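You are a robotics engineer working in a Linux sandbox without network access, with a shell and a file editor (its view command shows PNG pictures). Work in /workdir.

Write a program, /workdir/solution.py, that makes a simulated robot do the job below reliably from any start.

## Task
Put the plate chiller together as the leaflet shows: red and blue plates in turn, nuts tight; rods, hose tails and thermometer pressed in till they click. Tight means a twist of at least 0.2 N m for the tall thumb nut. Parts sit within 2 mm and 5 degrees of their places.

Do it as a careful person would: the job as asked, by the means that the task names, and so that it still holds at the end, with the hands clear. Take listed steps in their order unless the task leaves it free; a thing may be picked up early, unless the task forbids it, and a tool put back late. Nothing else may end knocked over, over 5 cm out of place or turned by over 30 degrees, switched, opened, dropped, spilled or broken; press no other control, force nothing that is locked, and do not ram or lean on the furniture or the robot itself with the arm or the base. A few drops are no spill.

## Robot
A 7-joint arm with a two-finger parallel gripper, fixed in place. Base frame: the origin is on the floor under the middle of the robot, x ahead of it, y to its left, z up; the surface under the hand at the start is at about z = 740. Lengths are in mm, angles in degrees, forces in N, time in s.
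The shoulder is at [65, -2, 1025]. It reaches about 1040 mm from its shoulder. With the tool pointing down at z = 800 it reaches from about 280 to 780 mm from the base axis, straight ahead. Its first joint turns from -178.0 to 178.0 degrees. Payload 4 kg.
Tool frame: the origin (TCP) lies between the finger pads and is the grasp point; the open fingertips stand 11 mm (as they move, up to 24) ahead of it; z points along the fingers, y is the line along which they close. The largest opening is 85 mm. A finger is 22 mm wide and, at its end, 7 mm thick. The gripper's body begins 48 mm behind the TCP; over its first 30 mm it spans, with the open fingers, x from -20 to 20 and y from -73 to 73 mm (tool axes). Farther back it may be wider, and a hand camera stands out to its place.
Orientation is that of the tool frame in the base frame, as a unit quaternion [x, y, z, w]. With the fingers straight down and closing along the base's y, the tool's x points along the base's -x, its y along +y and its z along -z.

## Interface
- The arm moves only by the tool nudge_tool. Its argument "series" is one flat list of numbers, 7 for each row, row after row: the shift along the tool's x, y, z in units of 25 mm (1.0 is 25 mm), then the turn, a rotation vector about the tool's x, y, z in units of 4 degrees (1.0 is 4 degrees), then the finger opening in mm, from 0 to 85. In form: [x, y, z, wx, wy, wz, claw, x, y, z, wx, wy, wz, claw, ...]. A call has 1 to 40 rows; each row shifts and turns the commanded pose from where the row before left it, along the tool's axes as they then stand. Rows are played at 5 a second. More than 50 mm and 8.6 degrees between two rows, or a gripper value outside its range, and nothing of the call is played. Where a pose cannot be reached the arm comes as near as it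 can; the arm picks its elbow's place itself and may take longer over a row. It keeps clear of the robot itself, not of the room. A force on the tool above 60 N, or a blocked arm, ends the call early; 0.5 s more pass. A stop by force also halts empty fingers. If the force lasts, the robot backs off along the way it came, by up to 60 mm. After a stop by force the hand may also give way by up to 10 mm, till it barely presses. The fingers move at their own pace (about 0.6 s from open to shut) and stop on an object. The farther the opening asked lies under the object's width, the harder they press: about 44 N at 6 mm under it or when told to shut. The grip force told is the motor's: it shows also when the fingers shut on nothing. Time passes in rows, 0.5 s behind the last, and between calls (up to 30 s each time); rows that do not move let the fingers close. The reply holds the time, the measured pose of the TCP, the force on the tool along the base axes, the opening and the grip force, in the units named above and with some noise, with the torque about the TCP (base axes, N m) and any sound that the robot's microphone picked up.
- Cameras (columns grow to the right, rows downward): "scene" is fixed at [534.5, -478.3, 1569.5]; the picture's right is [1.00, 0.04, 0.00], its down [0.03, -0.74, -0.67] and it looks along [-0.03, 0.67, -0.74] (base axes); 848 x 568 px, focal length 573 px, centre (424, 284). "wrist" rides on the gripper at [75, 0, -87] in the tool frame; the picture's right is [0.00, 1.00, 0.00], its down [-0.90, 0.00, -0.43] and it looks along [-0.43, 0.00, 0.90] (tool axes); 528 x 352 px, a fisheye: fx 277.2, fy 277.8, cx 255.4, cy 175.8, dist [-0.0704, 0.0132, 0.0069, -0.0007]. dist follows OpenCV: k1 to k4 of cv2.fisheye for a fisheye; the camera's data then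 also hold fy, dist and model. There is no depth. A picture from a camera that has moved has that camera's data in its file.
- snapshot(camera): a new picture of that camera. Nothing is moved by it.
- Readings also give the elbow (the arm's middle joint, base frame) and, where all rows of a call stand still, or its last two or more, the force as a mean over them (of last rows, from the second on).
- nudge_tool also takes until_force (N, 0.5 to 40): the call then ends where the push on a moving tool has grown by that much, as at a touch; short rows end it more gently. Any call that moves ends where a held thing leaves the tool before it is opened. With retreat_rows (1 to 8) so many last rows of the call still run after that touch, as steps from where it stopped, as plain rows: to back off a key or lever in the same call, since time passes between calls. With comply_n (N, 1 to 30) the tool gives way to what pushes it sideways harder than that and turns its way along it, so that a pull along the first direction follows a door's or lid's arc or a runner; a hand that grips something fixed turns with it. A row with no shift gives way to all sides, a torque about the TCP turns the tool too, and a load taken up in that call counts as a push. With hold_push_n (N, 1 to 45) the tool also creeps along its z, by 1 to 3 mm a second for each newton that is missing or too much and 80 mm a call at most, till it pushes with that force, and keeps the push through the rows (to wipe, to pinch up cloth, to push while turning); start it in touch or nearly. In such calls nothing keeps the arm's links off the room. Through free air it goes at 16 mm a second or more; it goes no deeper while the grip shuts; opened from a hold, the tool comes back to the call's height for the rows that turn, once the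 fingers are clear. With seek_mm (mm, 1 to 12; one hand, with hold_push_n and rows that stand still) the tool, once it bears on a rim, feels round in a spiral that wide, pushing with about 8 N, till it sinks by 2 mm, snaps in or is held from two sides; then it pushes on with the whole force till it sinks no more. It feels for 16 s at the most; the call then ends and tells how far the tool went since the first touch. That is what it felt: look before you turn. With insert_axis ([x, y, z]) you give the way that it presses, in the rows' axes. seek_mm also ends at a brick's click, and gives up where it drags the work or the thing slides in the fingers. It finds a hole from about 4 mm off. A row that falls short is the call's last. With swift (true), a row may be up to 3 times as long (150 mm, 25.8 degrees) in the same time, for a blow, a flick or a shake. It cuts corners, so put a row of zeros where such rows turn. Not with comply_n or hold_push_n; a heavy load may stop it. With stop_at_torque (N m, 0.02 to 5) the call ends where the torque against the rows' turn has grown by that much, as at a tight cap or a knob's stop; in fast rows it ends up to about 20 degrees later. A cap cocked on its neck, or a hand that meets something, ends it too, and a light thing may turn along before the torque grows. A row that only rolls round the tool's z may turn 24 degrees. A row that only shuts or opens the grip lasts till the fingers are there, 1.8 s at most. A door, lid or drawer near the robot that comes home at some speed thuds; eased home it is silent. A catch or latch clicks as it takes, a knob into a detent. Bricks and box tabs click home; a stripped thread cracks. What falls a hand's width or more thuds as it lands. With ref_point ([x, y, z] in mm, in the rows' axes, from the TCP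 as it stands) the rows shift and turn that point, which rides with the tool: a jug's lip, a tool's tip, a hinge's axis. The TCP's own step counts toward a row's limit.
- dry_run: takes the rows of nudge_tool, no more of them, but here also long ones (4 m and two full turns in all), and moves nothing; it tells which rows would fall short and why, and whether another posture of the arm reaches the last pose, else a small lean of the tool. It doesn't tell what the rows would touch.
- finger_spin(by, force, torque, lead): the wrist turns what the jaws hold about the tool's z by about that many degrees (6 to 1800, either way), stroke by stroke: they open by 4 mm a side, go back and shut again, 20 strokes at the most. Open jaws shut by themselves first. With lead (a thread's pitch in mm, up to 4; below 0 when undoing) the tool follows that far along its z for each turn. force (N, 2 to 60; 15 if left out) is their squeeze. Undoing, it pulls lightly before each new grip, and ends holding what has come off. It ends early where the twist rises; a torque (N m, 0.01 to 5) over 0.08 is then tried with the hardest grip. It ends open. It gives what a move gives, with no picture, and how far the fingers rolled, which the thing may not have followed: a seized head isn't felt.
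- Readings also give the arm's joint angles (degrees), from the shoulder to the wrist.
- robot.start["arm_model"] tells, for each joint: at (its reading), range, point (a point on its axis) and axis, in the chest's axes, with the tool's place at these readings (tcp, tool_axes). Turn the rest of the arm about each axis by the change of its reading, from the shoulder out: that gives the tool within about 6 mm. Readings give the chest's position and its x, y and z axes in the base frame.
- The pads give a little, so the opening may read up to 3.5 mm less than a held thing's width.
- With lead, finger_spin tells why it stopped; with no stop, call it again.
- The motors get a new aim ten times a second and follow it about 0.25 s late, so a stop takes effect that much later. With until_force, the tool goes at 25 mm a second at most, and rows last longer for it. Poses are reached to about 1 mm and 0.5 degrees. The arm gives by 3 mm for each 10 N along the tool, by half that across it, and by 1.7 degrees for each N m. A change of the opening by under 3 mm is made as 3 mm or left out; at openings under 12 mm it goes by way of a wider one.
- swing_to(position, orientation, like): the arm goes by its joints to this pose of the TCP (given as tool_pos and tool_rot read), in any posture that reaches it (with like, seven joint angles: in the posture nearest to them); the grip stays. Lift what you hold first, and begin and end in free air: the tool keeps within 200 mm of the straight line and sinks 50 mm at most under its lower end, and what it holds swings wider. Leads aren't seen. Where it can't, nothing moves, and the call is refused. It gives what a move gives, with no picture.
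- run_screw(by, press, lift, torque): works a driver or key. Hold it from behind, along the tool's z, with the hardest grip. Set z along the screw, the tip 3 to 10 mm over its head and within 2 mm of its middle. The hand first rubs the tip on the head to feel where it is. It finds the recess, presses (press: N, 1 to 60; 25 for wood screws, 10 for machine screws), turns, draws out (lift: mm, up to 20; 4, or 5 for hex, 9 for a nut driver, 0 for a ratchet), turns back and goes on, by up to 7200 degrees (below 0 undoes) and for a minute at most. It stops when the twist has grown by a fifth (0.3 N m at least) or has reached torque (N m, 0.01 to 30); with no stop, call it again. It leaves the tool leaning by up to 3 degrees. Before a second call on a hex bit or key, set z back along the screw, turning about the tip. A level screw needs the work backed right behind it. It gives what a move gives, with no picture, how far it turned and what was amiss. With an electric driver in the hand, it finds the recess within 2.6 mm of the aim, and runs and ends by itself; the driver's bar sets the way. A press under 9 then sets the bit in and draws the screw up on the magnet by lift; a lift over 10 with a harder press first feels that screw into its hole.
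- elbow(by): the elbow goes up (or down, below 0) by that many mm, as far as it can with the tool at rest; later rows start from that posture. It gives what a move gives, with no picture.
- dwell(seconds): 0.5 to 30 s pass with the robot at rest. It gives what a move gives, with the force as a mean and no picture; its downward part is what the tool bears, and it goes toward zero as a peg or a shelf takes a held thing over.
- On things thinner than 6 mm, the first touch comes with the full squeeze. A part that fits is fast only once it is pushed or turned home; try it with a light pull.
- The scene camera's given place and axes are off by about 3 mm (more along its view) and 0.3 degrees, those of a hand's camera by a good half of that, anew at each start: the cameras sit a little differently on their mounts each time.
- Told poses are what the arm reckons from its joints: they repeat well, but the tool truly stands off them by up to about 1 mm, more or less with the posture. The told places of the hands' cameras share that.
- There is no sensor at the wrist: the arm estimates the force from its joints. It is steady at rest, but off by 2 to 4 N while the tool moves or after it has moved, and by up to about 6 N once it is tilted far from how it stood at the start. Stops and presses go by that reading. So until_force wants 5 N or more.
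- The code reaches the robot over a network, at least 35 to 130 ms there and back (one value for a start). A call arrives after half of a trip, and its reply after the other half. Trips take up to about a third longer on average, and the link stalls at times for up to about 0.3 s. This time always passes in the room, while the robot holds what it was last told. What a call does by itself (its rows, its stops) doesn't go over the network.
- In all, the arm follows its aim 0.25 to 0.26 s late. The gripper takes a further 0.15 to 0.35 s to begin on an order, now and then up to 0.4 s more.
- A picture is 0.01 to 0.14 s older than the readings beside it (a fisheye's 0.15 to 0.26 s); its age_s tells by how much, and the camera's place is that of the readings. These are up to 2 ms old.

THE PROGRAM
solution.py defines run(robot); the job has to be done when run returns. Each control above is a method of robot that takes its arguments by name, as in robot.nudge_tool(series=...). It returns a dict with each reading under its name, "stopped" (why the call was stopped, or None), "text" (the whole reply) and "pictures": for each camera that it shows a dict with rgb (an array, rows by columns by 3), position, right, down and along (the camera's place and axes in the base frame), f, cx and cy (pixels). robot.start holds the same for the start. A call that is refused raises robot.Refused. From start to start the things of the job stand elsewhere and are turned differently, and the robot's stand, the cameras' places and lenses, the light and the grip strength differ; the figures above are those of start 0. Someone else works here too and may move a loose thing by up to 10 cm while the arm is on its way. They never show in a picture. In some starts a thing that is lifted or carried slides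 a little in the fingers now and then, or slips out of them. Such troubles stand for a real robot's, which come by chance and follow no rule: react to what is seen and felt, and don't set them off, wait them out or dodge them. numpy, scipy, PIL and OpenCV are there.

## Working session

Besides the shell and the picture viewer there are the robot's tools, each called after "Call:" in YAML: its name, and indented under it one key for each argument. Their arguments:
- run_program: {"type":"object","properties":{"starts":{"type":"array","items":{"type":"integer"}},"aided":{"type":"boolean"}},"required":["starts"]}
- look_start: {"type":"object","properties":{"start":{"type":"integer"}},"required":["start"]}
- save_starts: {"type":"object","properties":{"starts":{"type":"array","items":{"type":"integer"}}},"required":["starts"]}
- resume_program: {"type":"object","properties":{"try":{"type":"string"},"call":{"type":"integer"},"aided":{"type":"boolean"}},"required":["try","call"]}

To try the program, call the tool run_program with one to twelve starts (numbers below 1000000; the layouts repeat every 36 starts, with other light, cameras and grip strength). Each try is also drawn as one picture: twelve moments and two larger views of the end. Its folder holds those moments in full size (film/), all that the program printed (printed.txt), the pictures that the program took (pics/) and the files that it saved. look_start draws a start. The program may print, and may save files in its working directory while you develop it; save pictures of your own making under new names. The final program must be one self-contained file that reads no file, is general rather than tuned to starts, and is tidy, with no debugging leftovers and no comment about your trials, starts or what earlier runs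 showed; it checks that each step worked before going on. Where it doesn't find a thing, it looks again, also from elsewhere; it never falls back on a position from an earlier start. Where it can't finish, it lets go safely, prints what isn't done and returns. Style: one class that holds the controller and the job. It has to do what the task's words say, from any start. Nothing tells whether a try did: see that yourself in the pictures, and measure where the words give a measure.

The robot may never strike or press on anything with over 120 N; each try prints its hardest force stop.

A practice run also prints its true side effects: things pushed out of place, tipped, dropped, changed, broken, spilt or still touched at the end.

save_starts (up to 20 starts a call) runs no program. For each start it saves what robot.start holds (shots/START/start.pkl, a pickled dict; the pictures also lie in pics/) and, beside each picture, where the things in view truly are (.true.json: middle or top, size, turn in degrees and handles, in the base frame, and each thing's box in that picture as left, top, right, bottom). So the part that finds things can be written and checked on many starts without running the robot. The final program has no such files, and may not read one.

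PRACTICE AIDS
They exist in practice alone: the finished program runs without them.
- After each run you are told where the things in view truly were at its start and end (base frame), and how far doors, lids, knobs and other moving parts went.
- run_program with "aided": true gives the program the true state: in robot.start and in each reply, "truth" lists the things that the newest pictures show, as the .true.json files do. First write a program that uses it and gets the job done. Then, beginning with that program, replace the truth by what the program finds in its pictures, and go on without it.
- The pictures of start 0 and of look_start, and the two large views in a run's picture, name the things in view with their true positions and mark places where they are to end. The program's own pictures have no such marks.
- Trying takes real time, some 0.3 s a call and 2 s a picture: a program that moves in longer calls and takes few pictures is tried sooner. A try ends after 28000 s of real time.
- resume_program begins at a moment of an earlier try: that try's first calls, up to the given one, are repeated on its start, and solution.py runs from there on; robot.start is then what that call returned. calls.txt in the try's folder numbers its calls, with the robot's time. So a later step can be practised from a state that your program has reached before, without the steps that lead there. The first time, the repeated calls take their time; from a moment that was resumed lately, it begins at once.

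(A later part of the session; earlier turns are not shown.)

View /workdir/v/a.png

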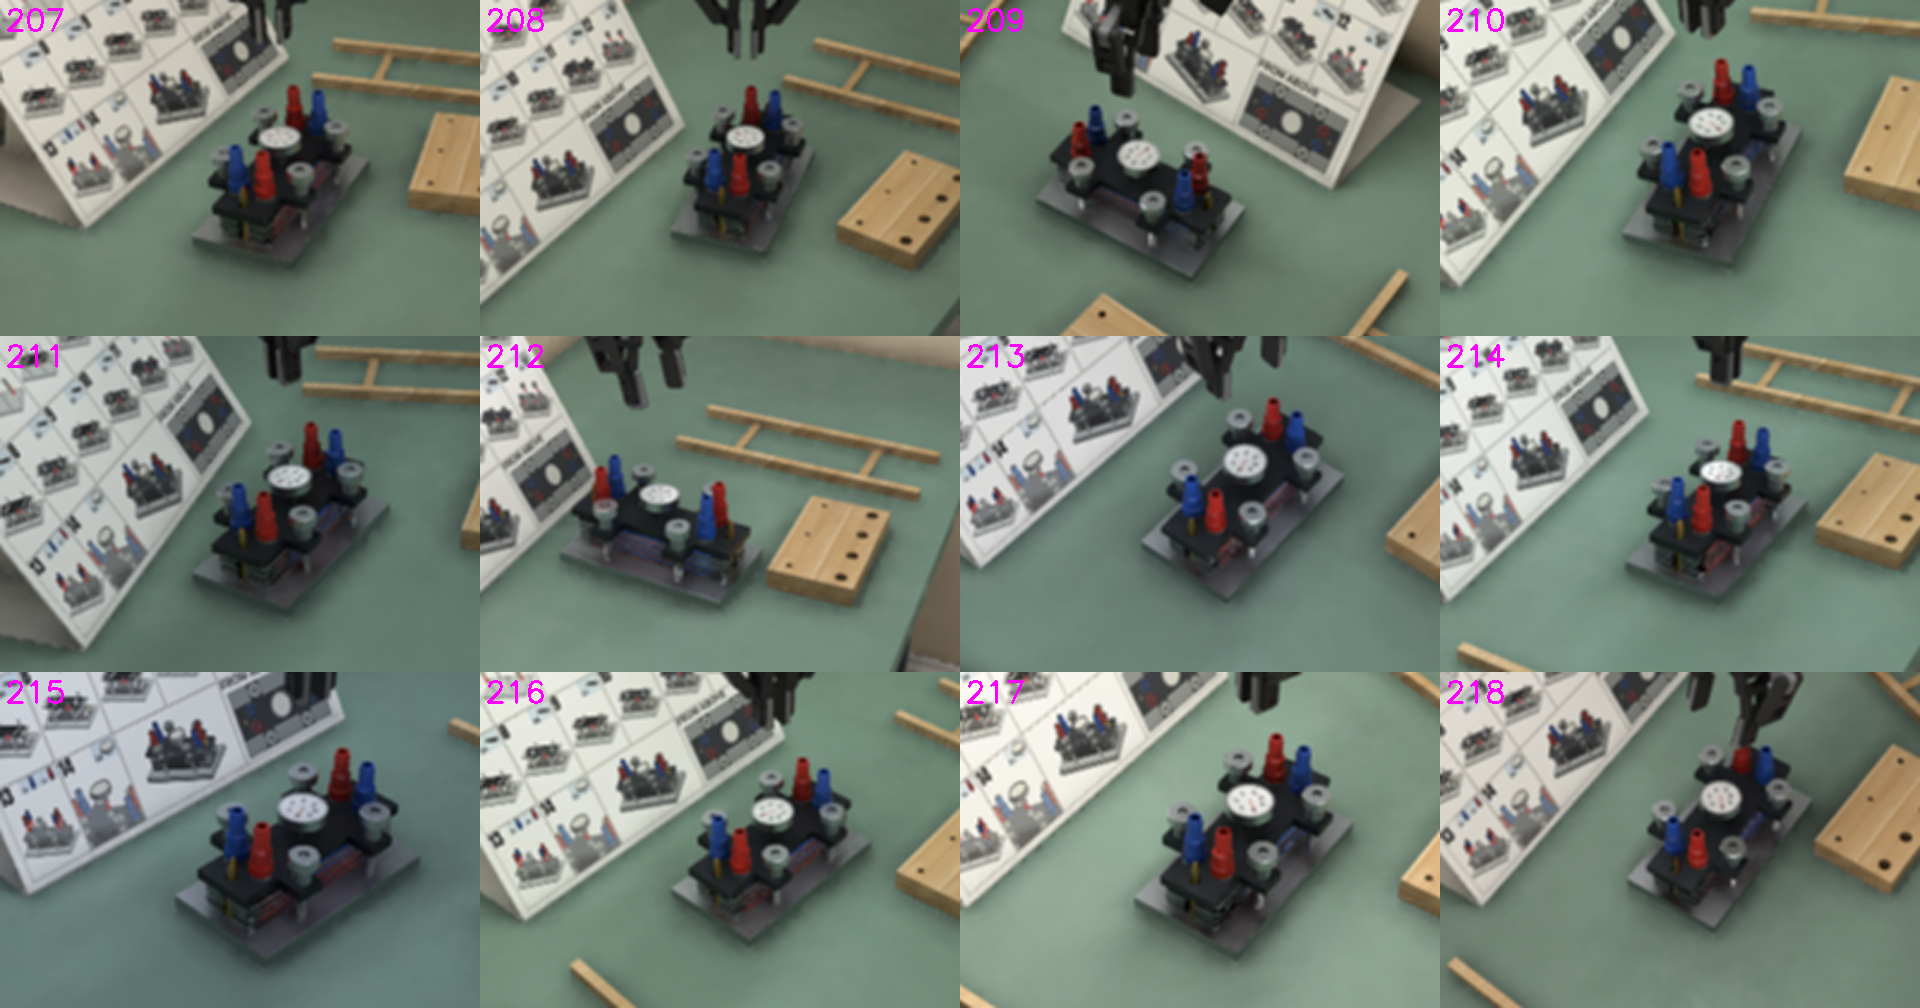

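View /workdir/v/b.png

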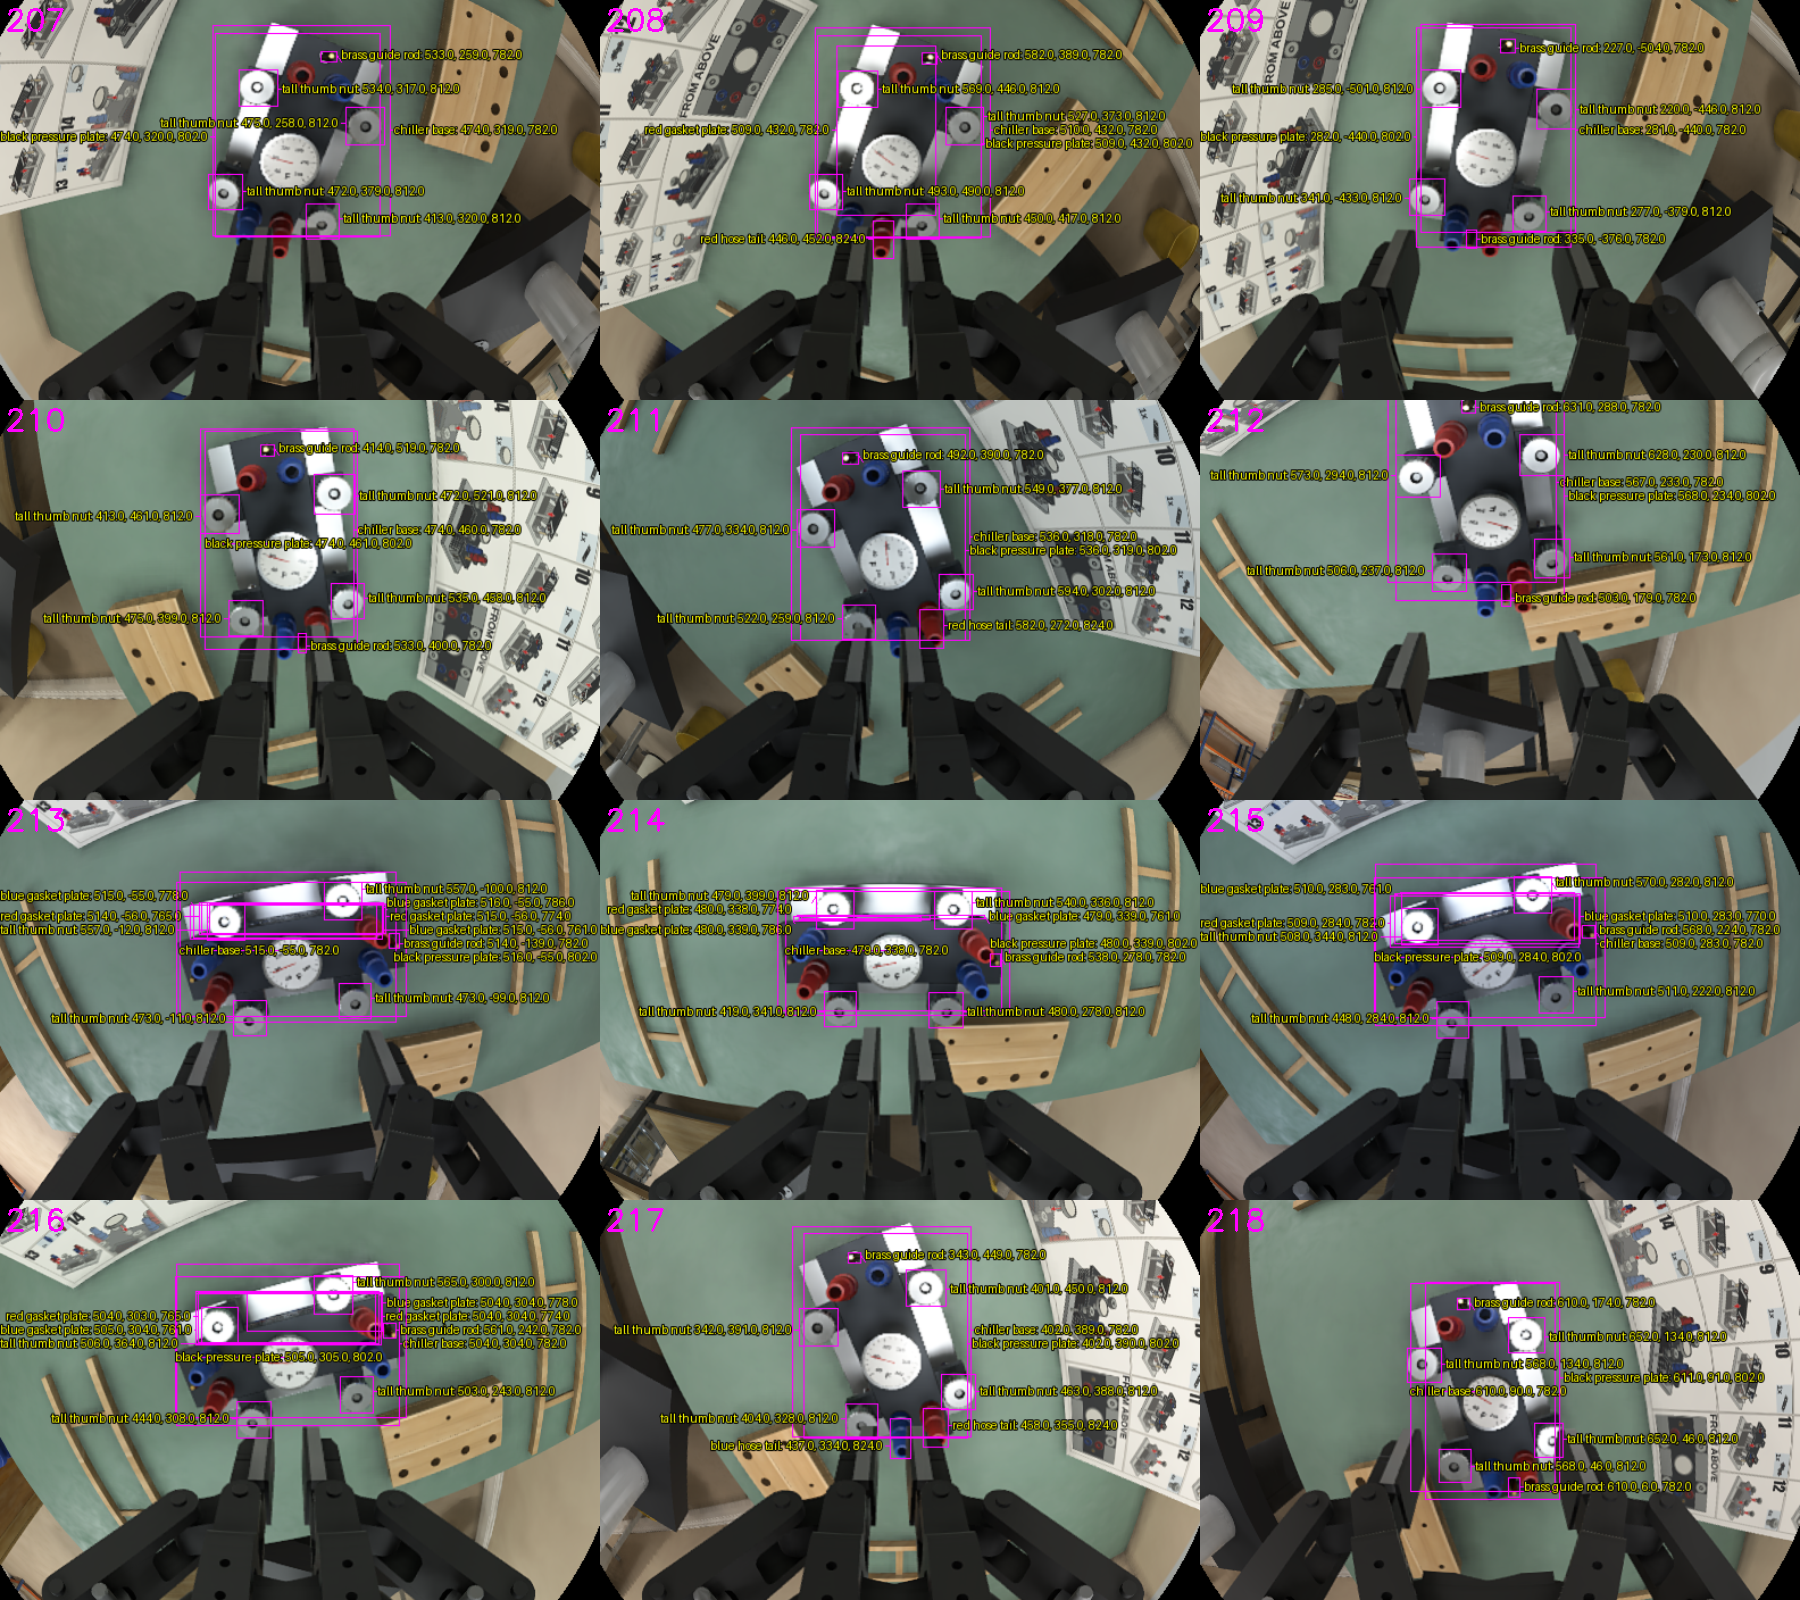

